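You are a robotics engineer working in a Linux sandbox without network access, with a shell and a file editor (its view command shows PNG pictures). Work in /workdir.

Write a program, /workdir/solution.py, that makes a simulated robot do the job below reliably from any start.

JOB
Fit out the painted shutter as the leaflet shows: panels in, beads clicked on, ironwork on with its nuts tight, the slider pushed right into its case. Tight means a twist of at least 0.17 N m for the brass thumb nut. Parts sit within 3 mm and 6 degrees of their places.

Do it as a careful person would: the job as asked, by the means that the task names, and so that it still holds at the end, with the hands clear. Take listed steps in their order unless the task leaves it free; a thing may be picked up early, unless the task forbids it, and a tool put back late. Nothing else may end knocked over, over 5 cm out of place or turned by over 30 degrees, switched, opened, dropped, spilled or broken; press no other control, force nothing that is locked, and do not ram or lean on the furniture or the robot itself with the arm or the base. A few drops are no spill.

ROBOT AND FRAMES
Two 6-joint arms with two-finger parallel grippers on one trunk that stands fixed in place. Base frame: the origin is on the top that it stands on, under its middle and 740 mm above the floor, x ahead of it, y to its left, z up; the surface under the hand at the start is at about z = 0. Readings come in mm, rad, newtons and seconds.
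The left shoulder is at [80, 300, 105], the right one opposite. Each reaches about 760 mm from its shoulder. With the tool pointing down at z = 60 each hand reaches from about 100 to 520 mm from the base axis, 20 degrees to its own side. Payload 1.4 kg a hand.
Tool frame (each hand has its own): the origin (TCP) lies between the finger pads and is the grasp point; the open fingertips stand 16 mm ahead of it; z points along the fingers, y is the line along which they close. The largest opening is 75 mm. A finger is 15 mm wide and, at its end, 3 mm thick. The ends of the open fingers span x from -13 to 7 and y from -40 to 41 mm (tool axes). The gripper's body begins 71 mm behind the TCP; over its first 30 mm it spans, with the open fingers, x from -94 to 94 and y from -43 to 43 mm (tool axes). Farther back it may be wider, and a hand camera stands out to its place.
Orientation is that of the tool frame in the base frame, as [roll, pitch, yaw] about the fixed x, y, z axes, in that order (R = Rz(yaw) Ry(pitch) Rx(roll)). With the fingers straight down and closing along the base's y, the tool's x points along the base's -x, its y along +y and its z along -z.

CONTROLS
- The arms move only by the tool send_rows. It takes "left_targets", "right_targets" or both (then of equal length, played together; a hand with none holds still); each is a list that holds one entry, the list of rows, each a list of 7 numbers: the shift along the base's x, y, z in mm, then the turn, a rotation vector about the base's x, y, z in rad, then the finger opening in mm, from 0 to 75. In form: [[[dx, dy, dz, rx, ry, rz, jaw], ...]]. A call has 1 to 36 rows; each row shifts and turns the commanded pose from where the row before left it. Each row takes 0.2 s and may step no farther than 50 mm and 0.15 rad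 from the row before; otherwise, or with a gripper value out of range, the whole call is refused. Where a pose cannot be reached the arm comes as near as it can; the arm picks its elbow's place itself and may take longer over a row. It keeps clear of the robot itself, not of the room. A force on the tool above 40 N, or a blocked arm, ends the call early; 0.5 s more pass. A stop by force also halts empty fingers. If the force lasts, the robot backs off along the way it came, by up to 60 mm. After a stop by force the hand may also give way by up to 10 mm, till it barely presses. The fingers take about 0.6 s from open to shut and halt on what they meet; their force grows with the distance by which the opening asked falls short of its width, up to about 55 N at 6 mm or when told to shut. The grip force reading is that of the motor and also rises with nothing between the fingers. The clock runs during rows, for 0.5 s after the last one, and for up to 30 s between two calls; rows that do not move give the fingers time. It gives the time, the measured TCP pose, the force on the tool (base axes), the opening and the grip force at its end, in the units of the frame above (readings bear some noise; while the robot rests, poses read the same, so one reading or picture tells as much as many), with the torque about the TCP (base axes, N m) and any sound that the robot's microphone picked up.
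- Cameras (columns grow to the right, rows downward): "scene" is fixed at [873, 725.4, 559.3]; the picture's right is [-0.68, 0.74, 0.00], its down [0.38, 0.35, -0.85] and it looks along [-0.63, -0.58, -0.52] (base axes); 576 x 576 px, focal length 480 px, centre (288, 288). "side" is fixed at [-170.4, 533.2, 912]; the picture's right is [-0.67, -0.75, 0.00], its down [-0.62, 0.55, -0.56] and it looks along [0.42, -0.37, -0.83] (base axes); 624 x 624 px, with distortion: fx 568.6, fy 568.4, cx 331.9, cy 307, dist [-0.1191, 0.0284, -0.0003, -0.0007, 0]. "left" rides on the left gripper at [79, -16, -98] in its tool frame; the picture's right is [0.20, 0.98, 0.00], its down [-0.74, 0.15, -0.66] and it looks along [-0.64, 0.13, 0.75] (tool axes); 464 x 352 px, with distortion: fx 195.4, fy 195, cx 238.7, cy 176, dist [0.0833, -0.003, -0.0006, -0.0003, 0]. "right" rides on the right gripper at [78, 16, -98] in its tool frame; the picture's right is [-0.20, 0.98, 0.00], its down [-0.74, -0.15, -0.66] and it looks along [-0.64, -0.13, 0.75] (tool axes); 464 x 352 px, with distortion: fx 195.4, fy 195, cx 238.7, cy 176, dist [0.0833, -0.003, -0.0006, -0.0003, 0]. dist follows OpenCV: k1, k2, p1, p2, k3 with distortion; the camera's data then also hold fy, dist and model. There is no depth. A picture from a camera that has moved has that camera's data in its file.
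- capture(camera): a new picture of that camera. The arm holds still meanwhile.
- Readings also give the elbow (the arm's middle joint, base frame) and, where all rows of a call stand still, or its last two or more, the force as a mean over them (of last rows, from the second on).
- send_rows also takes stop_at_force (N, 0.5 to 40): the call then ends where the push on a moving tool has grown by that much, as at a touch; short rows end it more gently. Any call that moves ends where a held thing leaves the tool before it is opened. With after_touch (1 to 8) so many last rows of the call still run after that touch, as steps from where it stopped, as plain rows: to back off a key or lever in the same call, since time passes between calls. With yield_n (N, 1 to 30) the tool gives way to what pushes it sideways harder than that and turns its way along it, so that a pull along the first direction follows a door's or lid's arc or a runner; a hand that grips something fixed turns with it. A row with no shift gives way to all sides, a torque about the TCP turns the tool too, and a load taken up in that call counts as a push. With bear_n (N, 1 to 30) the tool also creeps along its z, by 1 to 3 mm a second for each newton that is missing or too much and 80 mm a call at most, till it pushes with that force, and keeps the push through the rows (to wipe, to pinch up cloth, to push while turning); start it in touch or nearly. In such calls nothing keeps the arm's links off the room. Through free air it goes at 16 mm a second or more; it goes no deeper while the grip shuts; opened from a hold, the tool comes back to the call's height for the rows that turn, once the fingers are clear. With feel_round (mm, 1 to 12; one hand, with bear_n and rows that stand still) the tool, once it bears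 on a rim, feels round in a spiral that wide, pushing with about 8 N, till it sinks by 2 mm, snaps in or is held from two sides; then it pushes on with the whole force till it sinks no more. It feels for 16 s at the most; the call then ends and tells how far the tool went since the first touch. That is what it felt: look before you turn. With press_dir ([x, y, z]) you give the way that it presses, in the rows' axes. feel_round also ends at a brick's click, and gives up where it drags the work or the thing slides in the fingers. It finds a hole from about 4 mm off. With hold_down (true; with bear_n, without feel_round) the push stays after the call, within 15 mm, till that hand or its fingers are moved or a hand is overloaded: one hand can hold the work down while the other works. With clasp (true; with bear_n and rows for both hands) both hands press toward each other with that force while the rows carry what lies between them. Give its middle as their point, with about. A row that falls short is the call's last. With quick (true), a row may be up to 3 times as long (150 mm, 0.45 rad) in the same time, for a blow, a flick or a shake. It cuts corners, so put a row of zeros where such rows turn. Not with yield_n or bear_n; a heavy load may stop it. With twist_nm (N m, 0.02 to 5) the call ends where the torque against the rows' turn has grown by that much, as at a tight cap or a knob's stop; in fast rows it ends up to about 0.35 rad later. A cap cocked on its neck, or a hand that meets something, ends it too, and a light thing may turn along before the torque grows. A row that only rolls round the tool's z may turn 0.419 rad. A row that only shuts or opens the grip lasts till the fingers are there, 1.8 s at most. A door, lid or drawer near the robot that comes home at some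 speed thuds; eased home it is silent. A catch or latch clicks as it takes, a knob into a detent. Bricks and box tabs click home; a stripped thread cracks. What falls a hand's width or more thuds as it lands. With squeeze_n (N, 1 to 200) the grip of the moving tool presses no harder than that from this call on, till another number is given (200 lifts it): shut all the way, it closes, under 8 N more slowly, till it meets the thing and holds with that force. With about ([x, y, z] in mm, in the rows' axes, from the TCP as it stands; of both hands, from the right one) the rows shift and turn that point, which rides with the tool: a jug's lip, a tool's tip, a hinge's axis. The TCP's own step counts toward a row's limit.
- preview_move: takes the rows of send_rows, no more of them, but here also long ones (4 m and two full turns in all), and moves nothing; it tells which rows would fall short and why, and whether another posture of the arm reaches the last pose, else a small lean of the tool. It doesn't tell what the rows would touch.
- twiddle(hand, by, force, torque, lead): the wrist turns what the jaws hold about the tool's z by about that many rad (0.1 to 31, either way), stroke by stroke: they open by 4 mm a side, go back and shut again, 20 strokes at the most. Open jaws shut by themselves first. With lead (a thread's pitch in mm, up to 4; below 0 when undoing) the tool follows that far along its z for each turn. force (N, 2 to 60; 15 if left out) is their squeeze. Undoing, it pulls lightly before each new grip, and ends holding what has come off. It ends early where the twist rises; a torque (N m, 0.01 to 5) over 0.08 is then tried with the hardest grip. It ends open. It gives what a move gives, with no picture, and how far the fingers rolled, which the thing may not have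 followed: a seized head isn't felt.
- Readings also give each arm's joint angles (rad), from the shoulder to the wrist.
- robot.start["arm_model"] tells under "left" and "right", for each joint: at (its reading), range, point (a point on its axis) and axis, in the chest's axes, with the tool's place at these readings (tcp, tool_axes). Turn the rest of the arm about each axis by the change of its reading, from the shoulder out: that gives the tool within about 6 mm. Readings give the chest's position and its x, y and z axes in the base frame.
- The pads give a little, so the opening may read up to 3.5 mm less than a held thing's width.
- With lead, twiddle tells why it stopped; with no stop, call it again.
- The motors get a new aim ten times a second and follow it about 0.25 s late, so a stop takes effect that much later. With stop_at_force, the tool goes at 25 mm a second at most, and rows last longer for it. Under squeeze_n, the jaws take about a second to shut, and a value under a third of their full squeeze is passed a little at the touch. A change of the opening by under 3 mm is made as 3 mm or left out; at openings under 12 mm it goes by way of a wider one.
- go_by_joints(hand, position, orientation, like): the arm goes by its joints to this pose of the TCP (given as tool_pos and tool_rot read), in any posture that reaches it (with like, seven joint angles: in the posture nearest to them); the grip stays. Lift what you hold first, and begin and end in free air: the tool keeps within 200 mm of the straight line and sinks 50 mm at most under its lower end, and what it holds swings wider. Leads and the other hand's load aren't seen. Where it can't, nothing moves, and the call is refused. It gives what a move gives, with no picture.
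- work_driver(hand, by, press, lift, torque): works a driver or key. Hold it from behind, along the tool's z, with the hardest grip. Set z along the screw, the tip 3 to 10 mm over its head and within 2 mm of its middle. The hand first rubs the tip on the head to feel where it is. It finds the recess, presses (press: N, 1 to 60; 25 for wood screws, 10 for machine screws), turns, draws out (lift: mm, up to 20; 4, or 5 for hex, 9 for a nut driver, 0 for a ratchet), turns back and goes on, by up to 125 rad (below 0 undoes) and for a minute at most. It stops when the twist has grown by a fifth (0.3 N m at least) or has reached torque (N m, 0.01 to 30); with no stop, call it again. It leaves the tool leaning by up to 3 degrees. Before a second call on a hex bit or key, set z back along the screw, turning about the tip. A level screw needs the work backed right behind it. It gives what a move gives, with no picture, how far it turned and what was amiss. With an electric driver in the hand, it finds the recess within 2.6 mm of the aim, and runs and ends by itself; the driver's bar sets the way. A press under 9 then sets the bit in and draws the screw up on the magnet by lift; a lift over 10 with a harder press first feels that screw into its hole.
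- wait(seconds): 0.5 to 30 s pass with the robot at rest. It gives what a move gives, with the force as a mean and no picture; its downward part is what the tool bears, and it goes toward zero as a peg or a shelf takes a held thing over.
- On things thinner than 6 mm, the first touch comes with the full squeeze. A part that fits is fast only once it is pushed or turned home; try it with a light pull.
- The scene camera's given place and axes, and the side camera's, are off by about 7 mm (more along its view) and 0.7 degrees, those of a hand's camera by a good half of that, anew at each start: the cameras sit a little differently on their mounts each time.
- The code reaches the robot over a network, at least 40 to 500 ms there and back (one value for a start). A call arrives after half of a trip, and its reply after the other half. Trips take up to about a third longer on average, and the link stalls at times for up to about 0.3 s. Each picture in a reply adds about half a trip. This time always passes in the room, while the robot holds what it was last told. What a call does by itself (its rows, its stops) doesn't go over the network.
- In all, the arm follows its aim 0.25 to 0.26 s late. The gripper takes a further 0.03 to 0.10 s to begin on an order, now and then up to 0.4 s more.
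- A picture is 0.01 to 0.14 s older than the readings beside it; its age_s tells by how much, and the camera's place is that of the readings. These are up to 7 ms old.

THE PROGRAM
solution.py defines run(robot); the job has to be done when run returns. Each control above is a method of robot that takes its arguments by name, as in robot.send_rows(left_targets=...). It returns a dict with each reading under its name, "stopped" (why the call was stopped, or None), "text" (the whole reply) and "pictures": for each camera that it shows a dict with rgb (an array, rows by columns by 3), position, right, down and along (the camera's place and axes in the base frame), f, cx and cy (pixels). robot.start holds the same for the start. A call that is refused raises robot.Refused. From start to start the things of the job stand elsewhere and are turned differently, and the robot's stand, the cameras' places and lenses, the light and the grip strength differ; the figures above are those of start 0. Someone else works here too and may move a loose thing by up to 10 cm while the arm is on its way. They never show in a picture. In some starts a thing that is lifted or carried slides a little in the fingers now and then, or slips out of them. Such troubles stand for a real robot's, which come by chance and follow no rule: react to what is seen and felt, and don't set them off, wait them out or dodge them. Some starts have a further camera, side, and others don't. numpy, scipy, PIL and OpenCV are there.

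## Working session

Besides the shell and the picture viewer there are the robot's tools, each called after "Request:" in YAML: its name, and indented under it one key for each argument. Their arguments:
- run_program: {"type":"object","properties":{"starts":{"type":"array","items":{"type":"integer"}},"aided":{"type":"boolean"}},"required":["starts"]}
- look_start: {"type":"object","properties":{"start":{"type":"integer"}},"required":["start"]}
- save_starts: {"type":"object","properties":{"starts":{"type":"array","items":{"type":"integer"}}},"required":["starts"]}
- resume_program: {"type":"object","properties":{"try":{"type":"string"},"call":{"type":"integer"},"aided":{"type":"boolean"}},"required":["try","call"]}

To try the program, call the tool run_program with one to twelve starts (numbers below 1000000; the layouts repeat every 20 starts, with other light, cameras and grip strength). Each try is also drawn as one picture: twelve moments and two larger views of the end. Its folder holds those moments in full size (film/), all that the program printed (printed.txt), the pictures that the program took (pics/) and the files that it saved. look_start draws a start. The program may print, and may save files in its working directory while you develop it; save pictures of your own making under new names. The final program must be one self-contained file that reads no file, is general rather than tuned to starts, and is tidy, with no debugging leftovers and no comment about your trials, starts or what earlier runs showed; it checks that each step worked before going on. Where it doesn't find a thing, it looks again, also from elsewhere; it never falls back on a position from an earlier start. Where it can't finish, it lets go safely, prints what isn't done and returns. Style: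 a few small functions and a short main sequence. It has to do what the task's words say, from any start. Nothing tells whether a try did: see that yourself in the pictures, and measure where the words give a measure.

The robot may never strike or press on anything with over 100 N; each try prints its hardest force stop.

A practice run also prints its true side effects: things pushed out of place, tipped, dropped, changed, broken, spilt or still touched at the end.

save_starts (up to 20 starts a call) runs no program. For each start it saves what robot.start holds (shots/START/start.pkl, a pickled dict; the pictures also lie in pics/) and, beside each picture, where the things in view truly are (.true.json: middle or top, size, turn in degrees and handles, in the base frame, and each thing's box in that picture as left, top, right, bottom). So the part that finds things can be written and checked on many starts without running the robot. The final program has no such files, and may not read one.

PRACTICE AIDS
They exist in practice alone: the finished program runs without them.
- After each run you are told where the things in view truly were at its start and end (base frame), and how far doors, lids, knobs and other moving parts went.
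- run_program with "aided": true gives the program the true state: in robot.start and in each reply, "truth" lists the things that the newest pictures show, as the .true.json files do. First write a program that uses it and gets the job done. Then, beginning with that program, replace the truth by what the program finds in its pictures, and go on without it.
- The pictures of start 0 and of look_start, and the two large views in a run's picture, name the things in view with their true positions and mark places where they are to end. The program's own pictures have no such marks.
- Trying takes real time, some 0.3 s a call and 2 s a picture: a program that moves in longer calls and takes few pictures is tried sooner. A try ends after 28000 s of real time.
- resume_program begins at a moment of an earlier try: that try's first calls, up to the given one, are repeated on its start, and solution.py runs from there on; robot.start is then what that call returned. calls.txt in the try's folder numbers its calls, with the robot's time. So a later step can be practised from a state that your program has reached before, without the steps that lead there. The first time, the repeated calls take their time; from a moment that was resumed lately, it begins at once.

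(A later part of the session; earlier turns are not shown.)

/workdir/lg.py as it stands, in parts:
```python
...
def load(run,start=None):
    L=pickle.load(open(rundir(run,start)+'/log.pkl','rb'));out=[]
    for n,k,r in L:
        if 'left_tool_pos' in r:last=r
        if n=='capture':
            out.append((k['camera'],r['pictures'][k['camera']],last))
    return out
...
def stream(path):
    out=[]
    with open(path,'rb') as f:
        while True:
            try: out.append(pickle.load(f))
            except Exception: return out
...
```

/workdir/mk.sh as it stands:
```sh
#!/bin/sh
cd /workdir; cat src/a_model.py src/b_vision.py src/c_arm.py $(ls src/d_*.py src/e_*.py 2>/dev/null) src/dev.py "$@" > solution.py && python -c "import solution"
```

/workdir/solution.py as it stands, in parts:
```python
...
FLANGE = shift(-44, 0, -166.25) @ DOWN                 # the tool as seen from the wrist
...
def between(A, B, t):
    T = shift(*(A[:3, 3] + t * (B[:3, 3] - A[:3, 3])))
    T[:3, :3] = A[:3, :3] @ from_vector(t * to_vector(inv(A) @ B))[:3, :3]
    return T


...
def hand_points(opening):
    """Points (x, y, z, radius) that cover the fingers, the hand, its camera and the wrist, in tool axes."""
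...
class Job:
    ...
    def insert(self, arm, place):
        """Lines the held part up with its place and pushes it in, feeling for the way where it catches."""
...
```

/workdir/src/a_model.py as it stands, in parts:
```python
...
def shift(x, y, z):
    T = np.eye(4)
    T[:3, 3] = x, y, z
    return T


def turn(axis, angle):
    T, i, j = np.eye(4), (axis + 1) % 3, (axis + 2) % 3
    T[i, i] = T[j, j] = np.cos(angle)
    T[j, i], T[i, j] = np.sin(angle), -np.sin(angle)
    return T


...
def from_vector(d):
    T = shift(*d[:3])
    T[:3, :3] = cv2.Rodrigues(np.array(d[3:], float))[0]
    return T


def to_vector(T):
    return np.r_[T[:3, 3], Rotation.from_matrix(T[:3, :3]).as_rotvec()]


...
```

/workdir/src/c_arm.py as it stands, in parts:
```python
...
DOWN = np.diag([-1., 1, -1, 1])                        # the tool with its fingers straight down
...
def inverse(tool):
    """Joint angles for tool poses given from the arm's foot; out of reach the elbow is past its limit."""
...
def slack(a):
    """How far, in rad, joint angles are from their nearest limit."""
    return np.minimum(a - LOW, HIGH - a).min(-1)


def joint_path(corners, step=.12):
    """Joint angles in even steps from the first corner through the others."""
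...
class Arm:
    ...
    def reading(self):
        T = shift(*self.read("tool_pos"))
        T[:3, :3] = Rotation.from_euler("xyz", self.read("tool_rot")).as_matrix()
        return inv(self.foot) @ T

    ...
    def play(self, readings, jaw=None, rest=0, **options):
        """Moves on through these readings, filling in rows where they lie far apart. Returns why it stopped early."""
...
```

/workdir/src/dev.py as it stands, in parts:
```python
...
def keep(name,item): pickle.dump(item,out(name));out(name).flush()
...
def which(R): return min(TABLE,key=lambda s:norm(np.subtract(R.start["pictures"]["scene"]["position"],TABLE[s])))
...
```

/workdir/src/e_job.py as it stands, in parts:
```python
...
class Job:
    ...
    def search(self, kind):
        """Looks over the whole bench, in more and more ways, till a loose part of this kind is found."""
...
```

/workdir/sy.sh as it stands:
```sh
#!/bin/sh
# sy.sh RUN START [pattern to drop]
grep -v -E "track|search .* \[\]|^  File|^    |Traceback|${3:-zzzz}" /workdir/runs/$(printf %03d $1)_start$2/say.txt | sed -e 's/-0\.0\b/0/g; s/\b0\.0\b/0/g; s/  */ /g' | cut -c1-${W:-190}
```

```bash
cd /workdir && grep -n -i -E "short|would|rows" runs/002_start4/printed.txt | head -5 | cut -c1-700
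cat > exp/e9.py <<'E'
def main(R):
    import json
    job=Job(R);st=which(R);rng=np.random.default_rng(st);arm=job.arms[st%2]
    home=shift(230,0,120)@DOWN
    arm.play(map(forward,joint_path([inverse(arm.reading()),inverse(home)])));arm.play([home],rest=1)
    t0=time.time();k=0
    while time.time()-t0<420:
        r,z,b=rng.uniform(60,230),rng.uniform(5,90),rng.uniform(-1.2,1.2)
        a=rng.uniform(0,2*np.pi);t=np.radians(50)*rng.uniform()**.6
        T=turn(2,b)@shift(r,0,z)@from_vector([0,0,0,t*np.cos(a),t*np.sin(a),0])@turn(2,rng.uniform(-2,2))@DOWN
        if slack(inverse(T))<.02: continue
        A=arm.reading();jaw=float(rng.choice([25,75]))
        rep=R.r.preview_move(**{arm.name+'_targets':[[[*map(float,(T-A)[:3,3]),*map(float,to_vector(T@inv(A))[3:]),jaw]]]})
        keep('prev.stream',(arm.name,T,jaw,rep['text']));k+=1
        if k<4: print(rep.keys(),rep['text'][:600])
    print(k)
E
./mk.sh exp/e9.py
```

```text
11:left hand out of reach, approached as far as the arm can: row 2 (row 2: joint 4 at its end (1 is at the shoulder); short by 20.0 mm and 0.0 rad)
47:{'stopped': None, 'text': 'left hand would fall short: row 1 (row 1: joint 4 at its end (1 is at the shoulder); short by 348.0 mm and 0.0 rad; no clear posture reaches the last pose from here)', 'left hand would fall short': 'row 1 (row 1: joint 4 at its end (1 is at the shoulder); short by 348.0 mm and 0.0 rad; no clear posture reaches the last pose from here)', 'truth': [{'name': 'orange shutter panel', 'centre': [232.0, 390.0, 20.0], 'size': [110.0, 90.0, 22.0], 'yaw': 81.0, 'tilt': 0, 'foot_top_z': [9.0, 31.0]}, {'name': 'orange shutter panel', 'centre': [361.0, 347.0, 20.0], 'size': [110.0, 90.0, 22.0], 'yaw': -90.0, 'tilt': 0, 'foot_top_z': [9.0, 31.0]}, {'name': 'black shutter hing
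```

Request:
run_program:
  starts: [2,3]

```text
start 2: the program ran to its end; ended at 527 s after 2479 calls; force stops 0; side effects: none; picture: runs/009_start2/film.png
truly, at the start (base frame, mm): orange shutter panel middle [239.0, 447.0, 20.0], turned -90.0 degrees; orange shutter panel middle [361.0, 447.0, 20.0], turned -90.0 degrees; black shutter hinge middle [490.0, 493.0, 17.0], turned -97.0 degrees; black shutter hinge middle [476.0, 370.0, 17.0], turned 118.0 degrees; black bow handle middle [501.0, 170.0, 31.0], turned 99.0 degrees; black tower bolt case middle [512.0, -39.0, 18.0], turned -90.0 degrees; tower bolt slider middle [504.0, -242.0, 26.0], turned 69.0 degrees; long teal bead strip middle [302.0, -240.0, 16.0], turned -90.0 degrees; long teal bead strip middle [350.0, -240.0, 16.0], turned -90.0 degrees; long teal bead strip middle [398.0, -240.0, 16.0], turned -90.0 degrees; long teal bead strip middle [446.0, -240.0, 16.0], turned -90.0 degrees; short teal bead strip middle [219.0, 331.0, 16.0], turned 17.0 degrees; short teal bead strip middle [164.0, 187.0, 9.0], turned -153.0 degrees; short teal bead strip middle [361.0, 355.0, 16.0], turned -90.0 degrees; short teal bead strip middle [350.0, 306.0, 16.0], turned 83.0 degrees; brass thumb nut middle [247.0, -307.0, 19.0], turned -143.0 degrees
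truly, at the end (base frame, mm): orange shutter panel middle [239.0, 447.0, 20.0], turned -90.0 degrees; orange shutter panel middle [361.0, 447.0, 20.0], turned -90.0 degrees; black shutter hinge middle [490.0, 493.0, 17.0], turned -97.0 degrees; black shutter hinge middle [476.0, 370.0, 17.0], turned 118.0 degrees; black bow handle middle [501.0, 170.0, 31.0], turned 99.0 degrees; black tower bolt case middle [512.0, -39.0, 18.0], turned -90.0 degrees; tower bolt slider middle [504.0, -242.0, 26.0], turned 69.0 degrees; long teal bead strip middle [302.0, -240.0, 16.0], turned -90.0 degrees; long teal bead strip middle [350.0, -240.0, 16.0], turned -90.0 degrees; long teal bead strip middle [398.0, -240.0, 16.0], turned -90.0 degrees; long teal bead strip middle [446.0, -240.0, 16.0], turned -90.0 degrees; short teal bead strip middle [219.0, 331.0, 16.0], turned 17.0 degrees; short teal bead strip middle [164.0, 187.0, 9.0], turned -153.0 degrees; short teal bead strip middle [361.0, 355.0, 16.0], turned -90.0 degrees; short teal bead strip middle [350.0, 306.0, 16.0], turned 83.0 degrees; brass thumb nut middle [247.0, -307.0, 19.0], turned -143.0 degrees
dict_keys(['stopped', 'text', 'left hand would fall short', 'pictures']) left hand would fall short: row 1 (row 1: the arm would meet the robot's body; short by 13.0 mm and 0.122 rad; no clear posture reaches the last pose from here)
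dict_keys(['stopped', 'text', 'left hand would fall short', 'pictures']) left hand would fall short: row 1 (row 1: the arm would meet the robot's body; short by 99.0 mm and 0.157 rad; no clear posture reaches the last pose from here)
dict_keys(['stopped', 'text', 'every row is in reach', 'pictures']) every row is in reach
2477

start 3: the program ran to its end; ended at 515 s after 2502 calls; force stops 0; side effects: none; picture: runs/009_start3/film.png
truly, at the start (base frame, mm): orange shutter panel middle [241.0, 449.0, 20.0], turned -7.0 degrees; orange shutter panel middle [361.0, 497.0, 20.0], turned -90.0 degrees; black shutter hinge middle [522.0, 512.0, 17.0], turned 76.0 degrees; black shutter hinge middle [482.0, 402.0, 17.0], turned -90.0 degrees; black bow handle middle [512.0, 220.0, 31.0], turned -90.0 degrees; black tower bolt case middle [506.0, -73.0, 18.0], turned -85.0 degrees; tower bolt slider middle [510.0, -262.0, 26.0], turned -87.0 degrees; long teal bead strip middle [302.0, -190.0, 16.0], turned -90.0 degrees; long teal bead strip middle [350.0, -190.0, 16.0], turned -90.0 degrees; long teal bead strip middle [398.0, -190.0, 16.0], turned -90.0 degrees; long teal bead strip middle [446.0, -190.0, 16.0], turned -90.0 degrees; short teal bead strip middle [156.0, 298.0, 12.0], turned -29.0 degrees; short teal bead strip middle [239.0, 358.0, 16.0], turned -90.0 degrees; short teal bead strip middle [437.0, 560.0, 16.0], turned 14.0 degrees; short teal bead strip middle [361.0, 358.0, 16.0], turned -90.0 degrees; brass thumb nut middle [219.0, -271.0, 19.0], turned -87.0 degrees
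truly, at the end (base frame, mm): orange shutter panel middle [241.0, 449.0, 20.0], turned -7.0 degrees; orange shutter panel middle [361.0, 497.0, 20.0], turned -90.0 degrees; black shutter hinge middle [522.0, 512.0, 17.0], turned 76.0 degrees; black shutter hinge middle [482.0, 402.0, 17.0], turned -90.0 degrees; black bow handle middle [512.0, 220.0, 31.0], turned -90.0 degrees; black tower bolt case middle [506.0, -73.0, 18.0], turned -85.0 degrees; tower bolt slider middle [510.0, -262.0, 26.0], turned -87.0 degrees; long teal bead strip middle [302.0, -190.0, 16.0], turned -90.0 degrees; long teal bead strip middle [350.0, -190.0, 16.0], turned -90.0 degrees; long teal bead strip middle [398.0, -190.0, 16.0], turned -90.0 degrees; long teal bead strip middle [446.0, -190.0, 16.0], turned -90.0 degrees; short teal bead strip middle [156.0, 298.0, 12.0], turned -29.0 degrees; short teal bead strip middle [239.0, 358.0, 16.0], turned -90.0 degrees; short teal bead strip middle [437.0, 560.0, 16.0], turned 14.0 degrees; short teal bead strip middle [361.0, 358.0, 16.0], turned -90.0 degrees; brass thumb nut middle [219.0, -271.0, 19.0], turned -87.0 degrees
dict_keys(['stopped', 'text', 'right hand would fall short', 'pictures']) right hand would fall short: row 1 (row 1: the arm would meet the robot's body; short by 107.0 mm and 0.279 rad; no clear posture reaches the last pose from here)
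dict_keys(['stopped', 'text', 'every row is in reach', 'pictures']) every row is in reach
dict_keys(['stopped', 'text', 'right hand would fall short', 'pictures']) right hand would fall short: row 1 (row 1: the arm would meet the robot's body; short by 62.0 mm and 0.716 rad; no clear posture reaches the last pose from here)
2500
```

```bash
cd /workdir && cat > t19.py <<'E'
import sys;sys.path.insert(0,'/workdir')
import lg,re,collections
from solution import *
D=lg.stream('runs/009_start2/prev.stream')+lg.stream('runs/009_start3/prev.stream')
print(collections.Counter(re.sub(r'[\d.]+|left|right','',t)[:150] for _,_,_,t in D).most_common(12))
ok=np.array(['every row' in d[3] for d in D]);body=np.array(['body' in d[3] for d in D])
T=np.array([d[1] for d in D]);side=np.array([1 if d[0]=='left' else -1 for d in D]);jaw=np.array([d[2] for d in D])
A=inverse(T)
r=norm(T[:,:2,3],axis=1)
for lo in range(60,230,15):
    m=(r>=lo)&(r<lo+15);print(lo,m.sum(),ok[m].mean().round(2),body[m].mean().round(2))
pickle.dump((T,side,jaw,ok,body,[d[3] for d in D]),open('tmp/prev.pkl','wb'))
E
python t19.py; python -c "import sklearn" ; python -c "import matplotlib; print(matplotlib.__version__)"
```

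```text
[('every row is in reach', 2968), (" hand would fall short: row  (row : the arm would meet the robot's body; short by  mm and  rad; no clear posture reaches the last pose from here)", 1001), (" hand would fall short: row  (row : the arm would meet the robot's body; short by  mm and  rad; no clear posture reaches the last pose from here; it d", 955), (" hand would fall short: row  (row : the arm would meet the robot's body; short by  mm and  rad; another posture of the arm reaches the last pose)", 51), (' hand would fall short: row  (row : joint  at its end ( is at the shoulder); short by  mm and  rad; no clear posture reaches the last pose from here; ', 2)]
60 416 0.03 0.97
75 395 0.1 0.9
90 436 0.22 0.78
105 439 0.33 0.67
120 481 0.51 0.49
135 446 0.65 0.34
150 428 0.81 0.19
165 455 0.84 0.16
180 460 0.91 0.09
195 444 0.94 0.06
210 429 0.99 0.01
225 148 0.99 0.01Traceback (most recent call last):
  File "<string>", line 1, in <module>
    import sklearn
ModuleNotFoundError: No module named 'sklearn'
Traceback (most recent call last):
  File "<string>", line 1, in <module>
    import matplotlib; print(matplotlib.__version__)
    ^^^^^^^^^^^^^^^^^
ModuleNotFoundError: No module named 'matplotlib'
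```

```bash
cd /workdir && cat > t20.py <<'E'
import sys;sys.path.insert(0,'/workdir')
from solution import *
from scipy.optimize import minimize
T,side,jaw,ok,body,txt=pickle.load(open('tmp/prev.pkl','rb'))
keepm=np.array(['another posture' not in t for t in txt])&(ok|body);T,side,jaw,ok=T[keepm],side[keepm],jaw[keepm],ok[keepm]
A=inverse(T)
S=np.array([turn(2,-a[0])@t for a,t in zip(A,T)])   # tool in swing axes
W=np.array([s@inv(FLANGE)@turn(2,-a[5]) for s,a in zip(S,A)])
def seg(p,a,b):
    t=(((p-a)*(b-a)).sum(-1)/((b-a)**2).sum(-1)).clip(0,1);return norm(p-a-t[...,None]*(b-a),axis=-1)
el=np.c_[20+264*np.sin(A[:,1]),0*A[:,1],105+264*np.cos(A[:,1])]
def gaps(p):
    x0,h,R2=p[:3];q=p[3:].reshape(-1,4);out=[]
    pts=[]
    for s in(1,-1): pts.append((np.c_[q[0,0]+0*jaw,s*(jaw/2+q[0,1]),q[0,2]+0*jaw],q[0,3],S))
    for s in(1,-1): pts.append((np.c_[q[1,0]+0*jaw,s*(jaw/4+q[1,1]),q[1,2]+0*jaw],q[1,3],S))
    pts.append((np.c_[q[2,0]+0*jaw,-side*q[2,1],q[2,2]+0*jaw],q[2,3],S))
    for k in(3,4): 
        for s in(1,-1):pts.append((np.tile(q[k,:3]*(1,s,1),(len(jaw),1)),q[k,3],S))
    pts.append((np.tile(q[5,:3]*(1,0,1),(len(jaw),1)),q[5,3],W))
    for c,rad,F in pts:
        P=np.einsum('nij,nj->ni',F[:,:3,:3],c)+F[:,:3,3]
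        out.append(seg(P,np.array([0,0,-50.]),np.array([x0,0,h]))-50-rad)
        out.append(seg(P,np.array([20,0,105.]),el)-R2-rad)
    return np.array(out)
def loss(p,s):
    g=gaps(p).min(0);return np.logaddexp(0,-np.where(ok,g,-g)/s).mean()+1e-6*((p-p0)**2).sum()
p0=np.r_[0,130,35, 0,3,10,15, -30,20,-45,25, 79,16,-98,30, -44,20,-90,35, -44,0,-150,40, 0,0,30,45.]
p=p0.copy()
for s in(8,4,2):
    p=minimize(loss,p,args=(s,),method='L-BFGS-B',options=dict(maxiter=60,eps=.05)).x
    g=gaps(p).min(0);print(s,((g>0)!=ok).mean(),p[:3],'\n',p[3:].reshape(-1,4))
G=gaps(p);print(np.bincount(G.argmin(0)[abs(g)<10],minlength=len(G)).reshape(-1,2).T)
for t in(-10,-5,0,3,5,8,10,15):print(t,((g>t)&~ok).sum(),((g<t)&ok).sum())
E
time python t20.py
```

```text
8 0.06275385865150285 [ 7.2 86.9 32. ] 
 [[   0.6   -1.6   11.5   15.5]
 [ -12.7   21.9  -49.3   43.7]
 [  73.9   19.  -107.6   34.3]
 [ -44.7   23.5  -96.1   42.2]
 [ -43.8   -0.9 -150.1   42.8]
 [  -0.9   -0.    28.7   46.1]]
4 0.06112916328188465 [16.5 81.7 38.3] 
 [[  -2.3   -7.2    9.4   11.5]
 [ -12.7   22.3  -48.    35.8]
 [  74.2   18.7 -110.6   28.9]
 [ -49.2   25.9  -86.8   38. ]
 [ -45.8   -1.  -149.9   35.7]
 [   1.1   -0.    28.6   43.2]]
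2 0.05706742485783915 [16.1 87.1 38.2] 
 [[ -22.4  -30.     6.4   31.5]
 [  -2.2   33.6  -49.8   22.2]
 [  75.4   18.8 -110.    27.8]
 [ -54.5   34.2  -65.4   39.3]
 [ -43.9   -2.3 -150.    34.2]
 [   0.6   -0.    28.3   43.3]]
[[ 46  49 127 125 114  28  29   1   1   1]
 [  0   0  15  16 197   6   4   2   2   6]]
-10 419 15
-5 257 54
0 140 141
3 102 229
5 86 268
8 77 362
10 69 434
15 46 612
real	0m59.609s
user	1m10.957s
sys	0m3.375s
```

```bash
cd /workdir && cat >> t20.py <<'E'
txt=[t for t,k in zip(txt,keepm) if k]
np.set_printoptions(precision=2,suppress=True)
import re
for i in np.argsort(-g*(~ok))[:25]:print(side[i],jaw[i],T[i,:3,3].round(),A[i],'g%.0f'%g[i],re.search('short by [^;]*',txt[i]).group(),txt[i][-40:])
print()
for i in np.argsort(g*(ok))[:10]:print(side[i],jaw[i],T[i,:3,3].round(),A[i],'g%.0f'%g[i],G[:,i].argmin())
E
python t20.py | tail -37
```

```text
15 46 612
-1 25.0 [ 90. 181.  66.] [ 1.65  0.44  0.42 -0.15 -0.53  0.55] g66 short by 8.0 mm and 0.087 rad , 0.209, -0.14] rad about the base axes)
1 75.0 [  70. -179.   86.] [-1.8   0.29  0.5  -0.15  0.57 -0.54] g60 short by 25.0 mm and 0.262 rad , 0.227, 0.122] rad about the base axes)
-1 75.0 [  54. -125.   35.] [-1.24  0.4   0.5  -0.18 -0.1  -0.69] g51 short by 18.0 mm and 0.14 rad , 0.209, 0.122] rad about the base axes)
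1 25.0 [ 158. -162.   34.] [-1.16 -0.4   1.04 -1.1   0.61  0.46] g43 short by 17.0 mm and 0.07 rad , 0.244, -0.07] rad about the base axes)
1 75.0 [ 100. -143.    6.] [-1.6   0.47  0.66 -0.48  0.58 -0.35] g40 short by 16.0 mm and 0.157 rad , 0.157, 0.192] rad about the base axes)
-1 75.0 [ 52. -99.  17.] [-0.64  0.31  0.72 -0.32 -0.48 -0.8 ] g39 short by 10.0 mm and 0.07 rad , 0.244, 0.052] rad about the base axes)
-1 25.0 [ 56. 129.  54.] [ 1.6   0.3   0.57 -0.18 -0.21  0.6 ] g39 short by 28.0 mm and 0.297 rad  0.419, -0.314] rad about the base axes)
1 25.0 [  68. -172.   70.] [-1.85  0.29  0.6  -0.27  0.66 -0.32] g35 short by 36.0 mm and 0.384 rad , 0.297, 0.367] rad about the base axes)
-1 75.0 [  41. -102.    7.] [-1.01  0.35  0.69 -0.33 -0.31 -0.83] g35 short by 54.0 mm and 0.401 rad posture reaches the last pose from here)
-1 25.0 [117. 141.  28.] [ 1.64 -0.2   1.07 -0.78 -0.6   1.06] g35 short by 14.0 mm and 0.175 rad , 0.105, -0.14] rad about the base axes)
1 75.0 [ 58. 119.  16.] [ 1.    0.36  0.58 -0.13 -0.16 -1.69] g32 short by 15.0 mm and 0.07 rad posture reaches the last pose from here)
-1 25.0 [ 74. 117.  32.] [ 1.39  0.    0.76 -0.4  -0.11  0.86] g31 short by 9.0 mm and 0.087 rad posture reaches the last pose from here)
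-1 75.0 [  70. -160.   35.] [-1.87 -0.28  1.04 -0.77  0.59 -0.65] g31 short by 21.0 mm and 0.227 rad , 0.157, 0.087] rad about the base axes)
1 25.0 [ 64. 113.  47.] [ 1.71  0.29  0.7  -0.27 -0.39  0.38] g29 short by 25.0 mm and 0.279 rad posture reaches the last pose from here)
-1 25.0 [ 83. 144.  27.] [ 1.51 -0.44  1.04 -0.76 -0.26  0.79] g29 short by 16.0 mm and 0.175 rad , 0.017, -0.07] rad about the base axes)
-1 75.0 [  98. -124.    5.] [-1.37 -0.    0.87 -0.52  0.17 -1.48] g29 short by 8.0 mm and 0.105 rad , 0.052, 0.052] rad about the base axes)
1 25.0 [  98. -177.   18.] [-0.75 -0.64  1.22 -0.91 -0.61 -1.97] g28 short by 4.0 mm and 0.052 rad  0.052, -0.105] rad about the base axes)
1 75.0 [ 85. 171.  33.] [ 1.84 -0.41  1.17 -0.86 -0.58  1.29] g27 short by 32.0 mm and 0.419 rad  -0.157, -0.14] rad about the base axes)
-1 25.0 [100. 131.  29.] [ 1.5  -0.34  1.01 -0.65 -0.32  1.14] g27 short by 13.0 mm and 0.157 rad , -0.07, -0.07] rad about the base axes)
-1 25.0 [ 58. 127.  44.] [ 0.95 -0.03  0.7  -0.23 -0.11 -1.53] g26 short by 18.0 mm and 0.052 rad  0.471, -0.192] rad about the base axes)
1 25.0 [ 84. 175.  19.] [ 1.44 -0.73  1.24 -0.95 -0.1   1.57] g26 short by 23.0 mm and 0.279 rad  -0.14, -0.087] rad about the base axes)
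1 75.0 [  54. -104.   53.] [-1.11  0.17  0.61 -0.2  -0.14 -0.6 ] g26 short by 28.0 mm and 0.227 rad , 0.244, 0.105] rad about the base axes)
-1 75.0 [ 86. 132.  29.] [ 1.69  0.04  0.87 -0.5  -0.42  0.97] g23 short by 21.0 mm and 0.262 rad  0.227, -0.122] rad about the base axes)
1 75.0 [56. 80. 42.] [ 0.46  0.08  0.79 -0.26  0.47  0.85] g23 short by 13.0 mm and 0.087 rad , 0.227, 0.105] rad about the base axes)
1 75.0 [ 105. -157.   45.] [-1.53 -0.91  1.27 -0.9   0.35 -1.28] g23 short by 14.0 mm and 0.175 rad , 0.122, 0.035] rad about the base axes)

1 75.0 [ 74. -51.  13.] [ 0.39  0.15  1.   -0.52 -0.4   0.25] g-27 4
-1 75.0 [81. 23. 15.] [-0.28  0.18  0.86 -0.3   0.01 -1.31] g-19 2
1 25.0 [88.  5.  9.] [ 0.73  0.33  0.84 -0.39 -0.15  0.8 ] g-17 2
-1 75.0 [68.  6. 28.] [-0.37  0.14  0.86 -0.36  0.11 -0.26] g-14 2
1 75.0 [ 38. -54.  12.] [-0.95  0.14  0.88 -0.37  0.19  0.86] g-13 0
-1 25.0 [134. -30.  90.] [ 0.66 -0.39  0.9  -0.35 -0.64  0.21] g-13 9
1 75.0 [66. -0. 69.] [-0.43  0.13  0.76 -0.12  0.28  0.47] g-12 2
-1 25.0 [ 66. 129.  56.] [ 0.59 -0.74  1.04 -0.53  0.66  1.1 ] g-12 8
-1 25.0 [106.  54.  17.] [-0.68  0.08  1.1  -0.61  0.6  -0.41] g-11 6
-1 75.0 [111. -62.   7.] [ 0.03 -0.55  1.16 -0.59 -0.65 -1.49] g-11 6
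```

```bash
cd /workdir && cat > t21.py <<'E'
import sys;sys.path.insert(0,'/workdir')
from solution import *
from scipy.optimize import minimize
T,side,jaw,ok,body,txt=pickle.load(open('tmp/prev.pkl','rb'))
keepm=np.array(['another posture' not in t for t in txt])&(ok|body);T,side,jaw,ok=T[keepm],side[keepm],jaw[keepm],ok[keepm]
home=shift(230,0,120)@DOWN;ts=(.5,.65,.8,.9,1)
P=np.array([[between(home,t,u) for u in ts] for t in T]).reshape(-1,4,4);n=len(ts);J=np.repeat(jaw,n);SD=np.repeat(side,n)
A=inverse(P)
S=np.array([turn(2,-a[0])@t for a,t in zip(A,P)])
W=np.array([s@inv(FLANGE)@turn(2,-a[5]) for s,a in zip(S,A)])
el=np.c_[20+264*np.sin(A[:,1]),0*A[:,1],105+264*np.cos(A[:,1])]
def seg(p,a,b):
    t=(((p-a)*(b-a)).sum(-1)/((b-a)**2).sum(-1)).clip(0,1);return norm(p-a-t[...,None]*(b-a),axis=-1)
def gaps(p,J):
    x0,h,R2=p[:3];q=p[3:].reshape(-1,4);out=[];pts=[]
    for s in(1,-1): pts.append((np.c_[q[0,0]+0*J,s*(J/2+q[0,1]),q[0,2]+0*J],q[0,3],S))
    for s in(1,-1): pts.append((np.c_[q[1,0]+0*J,s*(J/2+q[1,1]),q[1,2]+0*J],q[1,3],S))
    pts.append((np.c_[q[2,0]+0*J,-SD*q[2,1],q[2,2]+0*J],q[2,3],S))
    for k in(3,4): 
        for s in(1,-1):pts.append((np.tile(q[k,:3]*(1,s,1),(len(J),1)),q[k,3],S))
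    pts.append((np.tile(q[5,:3]*(1,0,1),(len(J),1)),q[5,3],W))
    for c,rad,F in pts:
        X=np.einsum('nij,nj->ni',F[:,:3,:3],c)+F[:,:3,3]
        out.append(seg(X,np.array([0,0,-50.]),np.array([x0,0,h]))-50-rad)
        out.append(seg(X,np.array([20,0,105.]),el)-R2-rad)
    return np.array(out)
def loss(p,s):
    g=gaps(p,J).min(0).reshape(-1,n).min(1);return np.logaddexp(0,-np.where(ok,g,-g)/s).mean()+3e-6*((p-p0)**2).sum()
p0=np.r_[10,90,35, 0,3,10,15, -30,10,-45,25, 79,16,-98,30, -44,20,-90,35, -44,0,-150,40, 0,0,30,45.]
print('ok by jaw',ok[jaw==25].mean(),ok[jaw==75].mean())
for JJ in ('asked','75'):
  if JJ=='75':J=J*0+75
  p=p0.copy()
  for s in(4,2):
    p=minimize(loss,p,args=(s,),method='L-BFGS-B',options=dict(maxiter=22,eps=.05)).x
  G=gaps(p,J);g=G.min(0).reshape(-1,n).min(1);print(JJ,s,((g>0)!=ok).mean(),p[:3],'\n',p[3:].reshape(-1,4))
  print(np.bincount(G.argmin(0)[abs(G.min(0))<10],minlength=len(G)).reshape(-1,2).T)
  for t in(-10,-5,0,3,5,8,10,15):print(t,((g>t)&~ok).sum(),((g<t)&ok).sum())
E
time python t21.py
```

```text
ok by jaw 0.5953545232273839 0.6101214574898786
asked 2 0.05239642567018684 [19.7 88.4 41.1] 
 [[   1.9    5.     8.1    3.7]
 [  -8.5   13.8  -47.4   17.7]
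 [  78.6   18.7 -108.5   21.9]
 [ -19.2   29.   -54.5   39.5]
 [ -47.5   -0.  -149.1   35.7]
 [   3.3   -0.    29.8   41.7]]
[[ 113  128  140  107  343  415  451    2    6    0]
 [   0    0    5    3 1710   17   15    4    4    4]]
-10 394 16
-5 226 48
0 129 129
3 98 213
5 85 267
8 70 379
10 62 445
15 43 631
75 2 0.054427294882209584 [19.2 85.9 40.7] 
 [[  -3.7   -2.8    2.2   10.1]
 [ -11.4    3.5  -51.5   28.1]
 [  77.6   18.3 -107.6   23. ]
 [ -52.4   21.8  -89.4   34.6]
 [ -46.6    0.1 -151.    36.5]
 [   4.7   -0.    31.1   40. ]]
[[ 162  176  482  479  299   14   13    2    1    0]
 [   0    0   46   36 1762    1    0    5    3    2]]
-10 392 13
-5 230 47
0 132 136
3 99 208
5 86 260
8 65 370
10 62 438
15 43 632
real	2m20.465s
user	2m9.718s
sys	0m4.884s
```

```bash
cd /workdir && cat > t21.py <<'E'
import sys;sys.path.insert(0,'/workdir')
from solution import *
from scipy.optimize import minimize
T,side,jaw,ok,body,txt=pickle.load(open('tmp/prev.pkl','rb'))
keepm=np.array(['another posture' not in t for t in txt])&(ok|body)&(abs(np.arctan2(T[:,1,3],T[:,0,3]))<.6);T,side,jaw,ok=T[keepm],side[keepm],jaw[keepm],ok[keepm]
txt=[t for t,k in zip(txt,keepm) if k]
A=inverse(T)
S=np.array([turn(2,-a[0])@t for a,t in zip(A,T)])
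W=np.array([s@inv(FLANGE)@turn(2,-a[5]) for s,a in zip(S,A)])
el=np.c_[20+264*np.sin(A[:,1]),0*A[:,1],105+264*np.cos(A[:,1])][:,None]
H=np.array([hand_points(j) for j in jaw]);X=np.einsum('nij,nkj->nki',S[:,:3,:3],H[...,:3])+S[:,None,:3,3]
X=np.concatenate([X,np.einsum('nij,kj->nki',W[:,:3,:3],np.array([(55,0,0),(0,0,74.)]))+W[:,None,:3,3]],1);rad=np.r_[H[0,:,3],50,50]
def seg(p,a,b):
    t=(((p-a)*(b-a)).sum(-1)/((b-a)**2).sum(-1)).clip(0,1);return norm(p-a-t[...,None]*(b-a),axis=-1)
def gaps(p):
    return np.minimum(seg(X,np.array([p[4],0,-50.]),np.array([p[0],0,p[1]]))-p[2],seg(X,np.array([20,0,105.]),el)-p[3])-rad
def loss(p,s):
    g=gaps(p).min(1);return np.logaddexp(0,-np.where(ok,g,-g)/s).mean()
p=np.r_[10,90,55,41,0.]
for s in(4,2):
    p=minimize(loss,p,args=(s,),method='L-BFGS-B',options=dict(maxiter=30,eps=.05)).x
G=gaps(p);g=G.min(1);print(len(g),((g>0)!=ok).mean(),p)
for t in(-10,-5,0,3,5,8,10,15):print(t,((g>t)&~ok).sum(),((g<t)&ok).sum())
np.set_printoptions(precision=2,suppress=True)
import re
for i in np.argsort(-g*(~ok))[:14]:print(side[i],jaw[i],T[i,:3,3].round(),A[i],'g%.0f'%g[i],G[i].argmin(),re.search('short by [^;]*',txt[i]).group())
print()
for i in np.argsort(g*(ok))[:10]:print(side[i],jaw[i],T[i,:3,3].round(),A[i],'g%.0f'%g[i],G[i].argmin())
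E
time python t21.py
```

```text
2454 0.06968215158924206 [ 34.5 118.7  33.1  18.   24. ]
-10 255 33
-5 153 55
0 87 84
3 48 111
5 36 135
8 17 178
10 10 214
15 3 314
1 25.0 [100. -56.   9.] [-1.08  0.17  0.84 -0.39  0.13 -1.16] g36 35 short by 12.0 mm and 0.157 rad
1 75.0 [147.  80.  15.] [ 0.89 -0.46  1.08 -0.78 -0.62 -1.15] g32 85 short by 16.0 mm and 0.07 rad
-1 25.0 [ 76. -49.  58.] [-1.34  0.25  0.78 -0.2   0.29 -0.37] g17 51 short by 17.0 mm and 0.192 rad
1 75.0 [124. -49.  19.] [-1.19 -0.02  0.98 -0.52  0.39 -1.01] g13 67 short by 14.0 mm and 0.192 rad
1 25.0 [115. -18.  72.] [-0.33 -0.55  0.84 -0.19  0.38  1.71] g12 83 short by 8.0 mm and 0.087 rad
-1 25.0 [90. 10. 79.] [ 0.67 -0.12  0.76 -0.15 -0.16  0.54] g12 50 short by 12.0 mm and 0.105 rad
-1 75.0 [126.  29.  41.] [ 0.99 -0.05  0.9  -0.37 -0.34  0.98] g12 66 short by 4.0 mm and 0.052 rad
-1 25.0 [130.  23.  36.] [ 1.15  0.17  0.94 -0.48 -0.65  0.24] g11 84 short by 18.0 mm and 0.244 rad
-1 25.0 [149.  48.  74.] [ 1.42 -0.4   1.13 -0.51 -0.83  0.67] g11 86 short by 4.0 mm and 0.087 rad
-1 25.0 [ 99. -52.  66.] [ 0.07 -0.45  0.89 -0.37 -0.28  0.33] g10 83 short by 26.0 mm and 0.087 rad
1 75.0 [ 73. -46.  26.] [-0.55  0.27  0.73 -0.32 -0.07 -0.25] g10 85 short by 8.0 mm and 0.035 rad
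1 75.0 [128.  13.  34.] [-0.72 -0.1   0.97 -0.53  0.51 -0.35] g9 63 short by 13.0 mm and 0.122 rad
-1 75.0 [153. -33.  11.] [ 0.32 -0.37  1.09 -0.83 -0.39  0.44] g9 84 short by 23.0 mm and 0.14 rad
1 25.0 [134.  22.  68.] [-0.29 -0.27  0.79 -0.39  0.31 -0.2 ] g9 85 short by 6.0 mm and 0.035 rad

-1 75.0 [122.  80.  54.] [ 0.7  -0.58  0.94 -0.6  -0.22 -0.43] g-28 85
1 75.0 [149. -51.  54.] [-0.41 -0.58  0.94 -0.65  0.18  0.4 ] g-25 84
-1 75.0 [142.  35.  50.] [-0.73 -1.17  1.3  -0.61  0.68 -0.5 ] g-24 86
1 25.0 [141.  63.   6.] [-0.13 -0.14  0.99 -0.75  0.64  0.54] g-23 84
1 25.0 [77. 40.  9.] [-0.23  0.07  0.96 -0.47  0.52  0.76] g-23 84
-1 75.0 [68.  6. 28.] [-0.37  0.14  0.86 -0.36  0.11 -0.26] g-21 1
-1 75.0 [108. -65.  42.] [-0.54 -0.59  0.98 -0.57 -0.12 -0.46] g-21 85
-1 75.0 [126. -56.   5.] [-0.77 -0.32  1.03 -0.76  0.22 -0.25] g-21 85
1 25.0 [146. -20.   9.] [-0.63 -0.12  0.94 -0.68  0.57  0.56] g-21 84
1 75.0 [ 79. -33.  24.] [-0.81 -0.03  0.89 -0.41  0.35  0.58] g-21 84
real	0m24.127s
user	0m21.526s
sys	0m2.659s
```

```bash
cd /workdir && W=170 ./sy.sh 8 18 | head -50; cat rp.py vw.py
```

```text
0.73 0.78 0.75 0.79 0.74 0.57 0.51 [16.8 -0.7 2.3] [ 0. -0.6 0.4 0.1 2. 4.1 -0.9 1.4]
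0.81 0.79 0.83 0.73 0.81 0.73 0.63 [-14.1 -3.3 0. ] [ 0.2 -0.9 0.2 0.4 0.4 -2.2 -0.5 -3. ]
start 18 missing [] ca0.89 ha0.86 lo0.90 lo0.90 lo0.89 pa0.88 lo0.88 pa0.85 sl0.86 sh0.88 hi0.86 sh0.86 hi0.83 nu0.90 nu0.90 nu0.88 nu0.87 nu0.86 sh0.81 sh0.77
panel 34 left tilt 0 cost 0 (-96.6 365.4 9.0 0 0 68.2) -> (0 85.0 26.7 0 0 90.0)
 confirm 37 0.83 (-0.9 0.4 0.1 0 0 0) 0.00
 confirm 39 0.86 (-0.3 0 0.1 0 -0.1 0.1) 0.00
 at grip (0.6 -0.6 1.8 -0.2 -0.1 0.2) width 41.3 (0.4 -0.2 1.8 -0.2 -0.1 0)
 hover 56 (-0.3 0.3 12.7 0 -0.1 0.1)
 in? 59 (0.1 -0.1 -0.4 -0.1 0 0) F[-1.5 0.4 9.1] w41.3 
 result 65 0.74 1.00 (0 -0.3 0.4 0.2 -0.2 0)
panel 65 left tilt 0 cost 0 (49.9 427.8 9.1 0 0 164.7) -> (0 -85.0 26.7 0 0 90.0)
 confirm 67 0.72 (-0.5 0 -0.2 0 0 -0.1) 0.00
 confirm 69 0.74 (1.0 0.2 -0.3 0 0 0.1) 0.00
 at grip (-0.3 0 1.0 -0.1 0.1 0.2) width 41.3 (0.1 0.2 1.0 -0.2 0 0.1)
 hover 85 (0.1 0 13.1 0.1 0.1 0.2)
 in? 88 (0.2 0.2 -0.2 -0.4 0.1 0.2) F[ 1.8 -2. 11. ] w41.3 
 result 94 0.71 1.00 (-0.1 0.4 0.4 -0.3 0.1 0)
long bead 94 left tilt 35 cost 2.2 (70.3 -305.5 9.0 0 0 89.8) -> (50.0 85.0 36.7 0 0 90.0)
 confirm 97 0.00 (-5.6 -0.4 0 0 0 -0.1) 0.00
 TROUBLE 97 it lies otherwise than it seemed F[-1.7 1.4 0. ] w74.9 
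 locate 105 long bead 3 0.85 (72.0 -305.3 8.3 -1.7 -2.1 90.1)
long bead 105 left tilt 35 cost 1.9 (72.0 -305.3 8.3 -1.7 -2.1 90.1) -> (50.0 85.0 36.7 0 0 90.0)
 confirm 110 0.00 (-3.1 0.8 0.4 0.2 2.5 -1.3) 0.00
 TROUBLE 110 it lies otherwise than it seemed F[-0.6 0.2 -0.2] w74.9 
 locate 119 long bead 3 0.83 (72.0 -305.3 8.2 -1.7 -2.0 90.1)
long bead 119 left tilt 35 cost 1.9 (72.0 -305.3 8.2 -1.7 -2.0 90.1) -> (50.0 85.0 36.7 0 0 90.0)
 confirm 122 0.00 (-1.8 2.8 0.5 0 2.7 0.3) 0.00
 TROUBLE 122 it lies otherwise than it seemed F[-1.5 1.7 -0.6] w74.9 
 locate 130 long bead 3 0.84 (71.9 -305.3 8.2 -1.3 -1.6 90.1)
long bead 130 left tilt 35 cost 2.0 (71.9 -305.3 8.2 -1.3 -1.6 90.1) -> (50.0 85.0 36.7 0 0 90.0)
 confirm 134 0.00 (0.3 2.4 0.1 0 0 -1.0) 0.00
 TROUBLE 134 it lies otherwise than it seemed F[-0.7 2.3 -0.5] w74.9 
 locate 144 long bead 3 0.83 (71.7 -305.3 8.4 -1.3 -1.5 90.0)
long bead 144 left tilt 35 cost 2.0 (71.7 -305.3 8.4 -1.3 -1.5 90.0) -> (50.0 85.0 36.7 0 0 90.0)
 confirm 147 0.00 (-4.7 0.4 0 0 0 1.2) 0.00
 TROUBLE 147 it lies otherwise than it seemed F[-1.5 1.8 -1.3] w74.9 
 locate 155 long bead 3 0.84 (71.9 -305.3 8.3 -1.8 -2.1 90.1)
long bead 155 left tilt 35 cost 1.9 (71.9 -305.3 8.3 -1.8 -2.1 90.1) -> (50.0 85.0 36.7 0 0 90.0)
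 confirm 158 0.00 (-2.3 -0.5 0.3 0.2 2.1 0.8) 0.00
 TROUBLE 158 it lies otherwise than it seemed F[-2.2 2.6 -0.8] w74.9 
 locate 167 long bead 3 0.84 (71.7 -305.4 8.2 -1.0 -1.1 89.9)
long bead 167 left tilt 35 cost 2.1 (71.7 -305.4 8.2 -1.0 -1.1 89.9) -> (50.0 85.0 36.7 0 0 90.0)
 confirm 170 0.00 (-2.9 0.1 0 0 0 1.3) 0.00
 TROUBLE 170 it lies otherwise than it seemed F[-1.9 1.4 -0.5] w74.9 
 locate 179 long bead 3 0.83 (71.8 -305.3 8.2 -1.1 -1.4 90.0)
long bead 179 left tilt 35 cost 2.1 (71.8 -305.3 8.2 -1.1 -1.4 90.0) -> (50.0 85.0 36.7 0 0 90.0)
 confirm 182 0.00 (0.7 -0.7 0 0 0 0.8) 0.00
 TROUBLE 182 it lies otherwise than it seemed F[-1.2 1.4 -0.5] w74.9 
 locate 190 long bead 3 0.85 (71.8 -305.3 8.1 -1.2 -1.4 90.0)
long bead 190 left tilt 35 cost 2.1 (71.8 -305.3 8.1 -1.2 -1.4 90.0) -> (50.0 85.0 36.7 0 0 90.0)
from off import *
class Run:
    def __init__(s,run,st=None):
        s.d=lg.rundir(run,st);s.L=lg.log(run,st);s.K={k['n']:k for k in pickle.load(open(s.d+'/looks.pkl','rb'))}
    def get(s,n):
        k=s.K[n];v=View(s.L[n][2]['pictures'][k['arm']]);v.pose=k['pose'].copy();v.width=k['width']
        arm=Arm.__new__(Arm);arm.mount=k['mount'];arm.side=1 if k['arm']=='left' else -1;arm.mask_hand(v)
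        parts=[]
        for kind,pose,f in k['parts']:
            parts.append(Part(kind,pose));parts[-1].fitted=f
        p=k['part'] and Part(*k['part'])
        return v,parts,p,(k['mount'] if k['held'] else None)
    def index(s):
        print(' '.join('%d:%s%s%.2f'%(n,k['part'][0][:2],'H' if k['held'] else '',k['part'][2]) for n,k in s.K.items() if k['part']))
def detail(v,parts,p,mount,S=2,w=None,size=(620,470),gam=.65,dots=True):
    back=inv(v.pose);scene=[(SHUTTER,back)]+[(q.shape,back@q.pose) for q in parts];which=[0]+[i+1 for i,q in enumerate(parts) if q.fitted]
    c=v.centre
    if p:
        scene.append((p.shape,(back if mount is None else inv(mount))@p.pose));which.append(len(scene)-1)
        if w:c=v.pixels(scene[-1][1][:3,3])
    S=size[0]/(w or 464);M=np.array([[S,0,size[0]/2-S*c[0]],[0,S,size[1]/2-S*c[1]]])
    im=cv2.warpAffine((255*(v.rgb/255)**gam*(.75+.25*v.free[...,None])).astype(np.uint8),M,size,flags=cv2.INTER_CUBIC)
    for i in which if dots else []:
        pts,nrm,mv,sides,fl=outline(v,*scene[i],scene,bool(p) and i==len(scene)-1);u=v.pixels(pts);off,mer=find_edges(v,u,nrm,sides,2)
        for q,o,m,n in zip(u,off,mer,nrm):
            a=tuple(np.rint(M@np.r_[q,1]).astype(int));own=p and i==len(scene)-1
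            cv2.circle(im,a,1,((0,255,0) if own else (0,160,255)) if m>.35 else (255,255,0) if m>0 else (255,0,255),-1)
            if m>0 and abs(o)>.7:cv2.line(im,a,tuple(np.rint(M@np.r_[q+o*n,1]).astype(int)),(255,255,255))
    return im
def show(r,ns,path='v/a.png',cols=3,**k):
    lg.sheet([detail(*r.get(n),**k) for n in ns],path,cols=cols,labels=ns)
if __name__=='__main__':
    r=Run(int(sys.argv[1]),int(sys.argv[2]))
    if len(sys.argv)>3: show(r,[int(a) for a in sys.argv[3].split(',')],w=int(sys.argv[4]) if len(sys.argv)>4 else None)
    else: r.index()
import sys;sys.path.insert(0,'/workdir')
from rp import *
ims=[];labels=[]
for a in sys.argv[1:]:
    run,st,n,*w=map(int,a.split(':'));r=Run(run,st)
    ims.append(detail(*r.get(n),w=w[0] if w else None));labels.append(a)
lg.sheet(ims,'v/a.png',cols=3,labels=labels)
```

```bash
cd /workdir && python vw.py 8:18:97 8:18:110 8:18:122 8:18:84 8:18:103 8:18:55
```

```text
Traceback (most recent call last):
  File "/workdir/vw.py", line 6, in <module>
    ims.append(detail(*r.get(n),w=w[0] if w else None));labels.append(a)
                       ~~~~~^^^
  File "/workdir/rp.py", line 6, in get
    k=s.K[n];v=View(s.L[n][2]['pictures'][k['arm']]);v.pose=k['pose'].copy();v.width=k['width']
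      ~~~^^^
KeyError: 84
```

View /workdir/v/a.png

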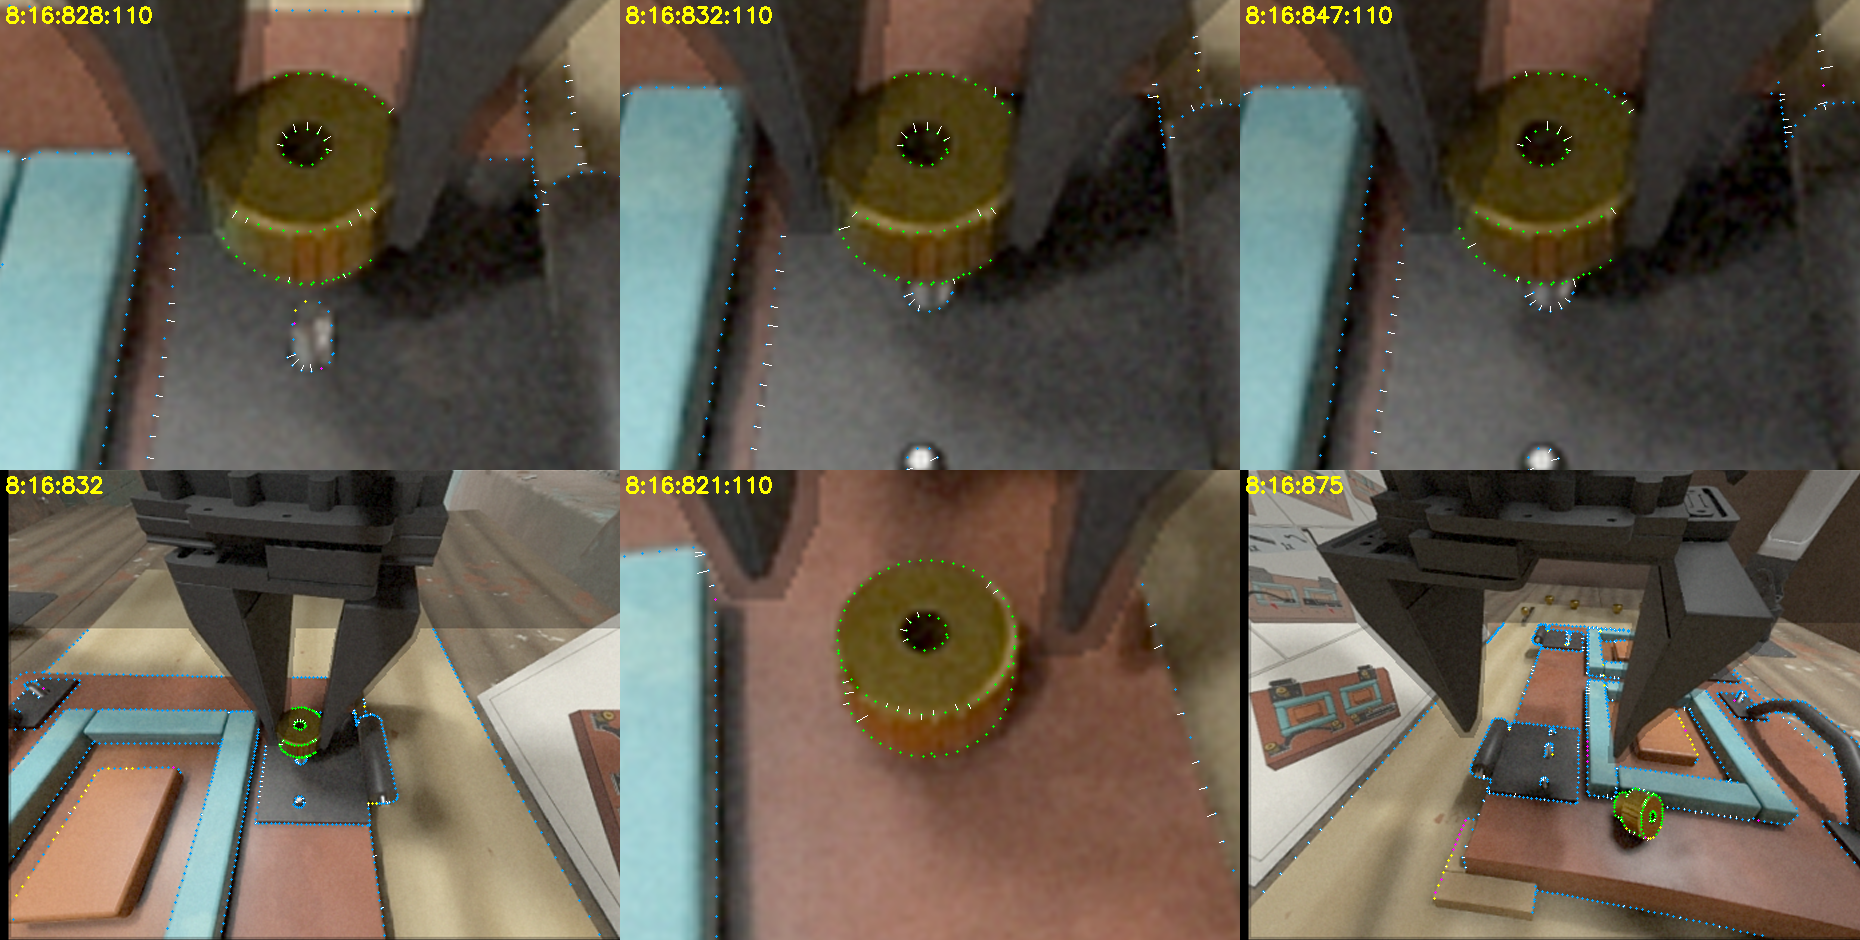

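```bash
cd /workdir && python vw.py 8:18:97 8:18:110 8:18:122 8:18:94 8:18:105 8:18:65
```

```text
(no output)
```

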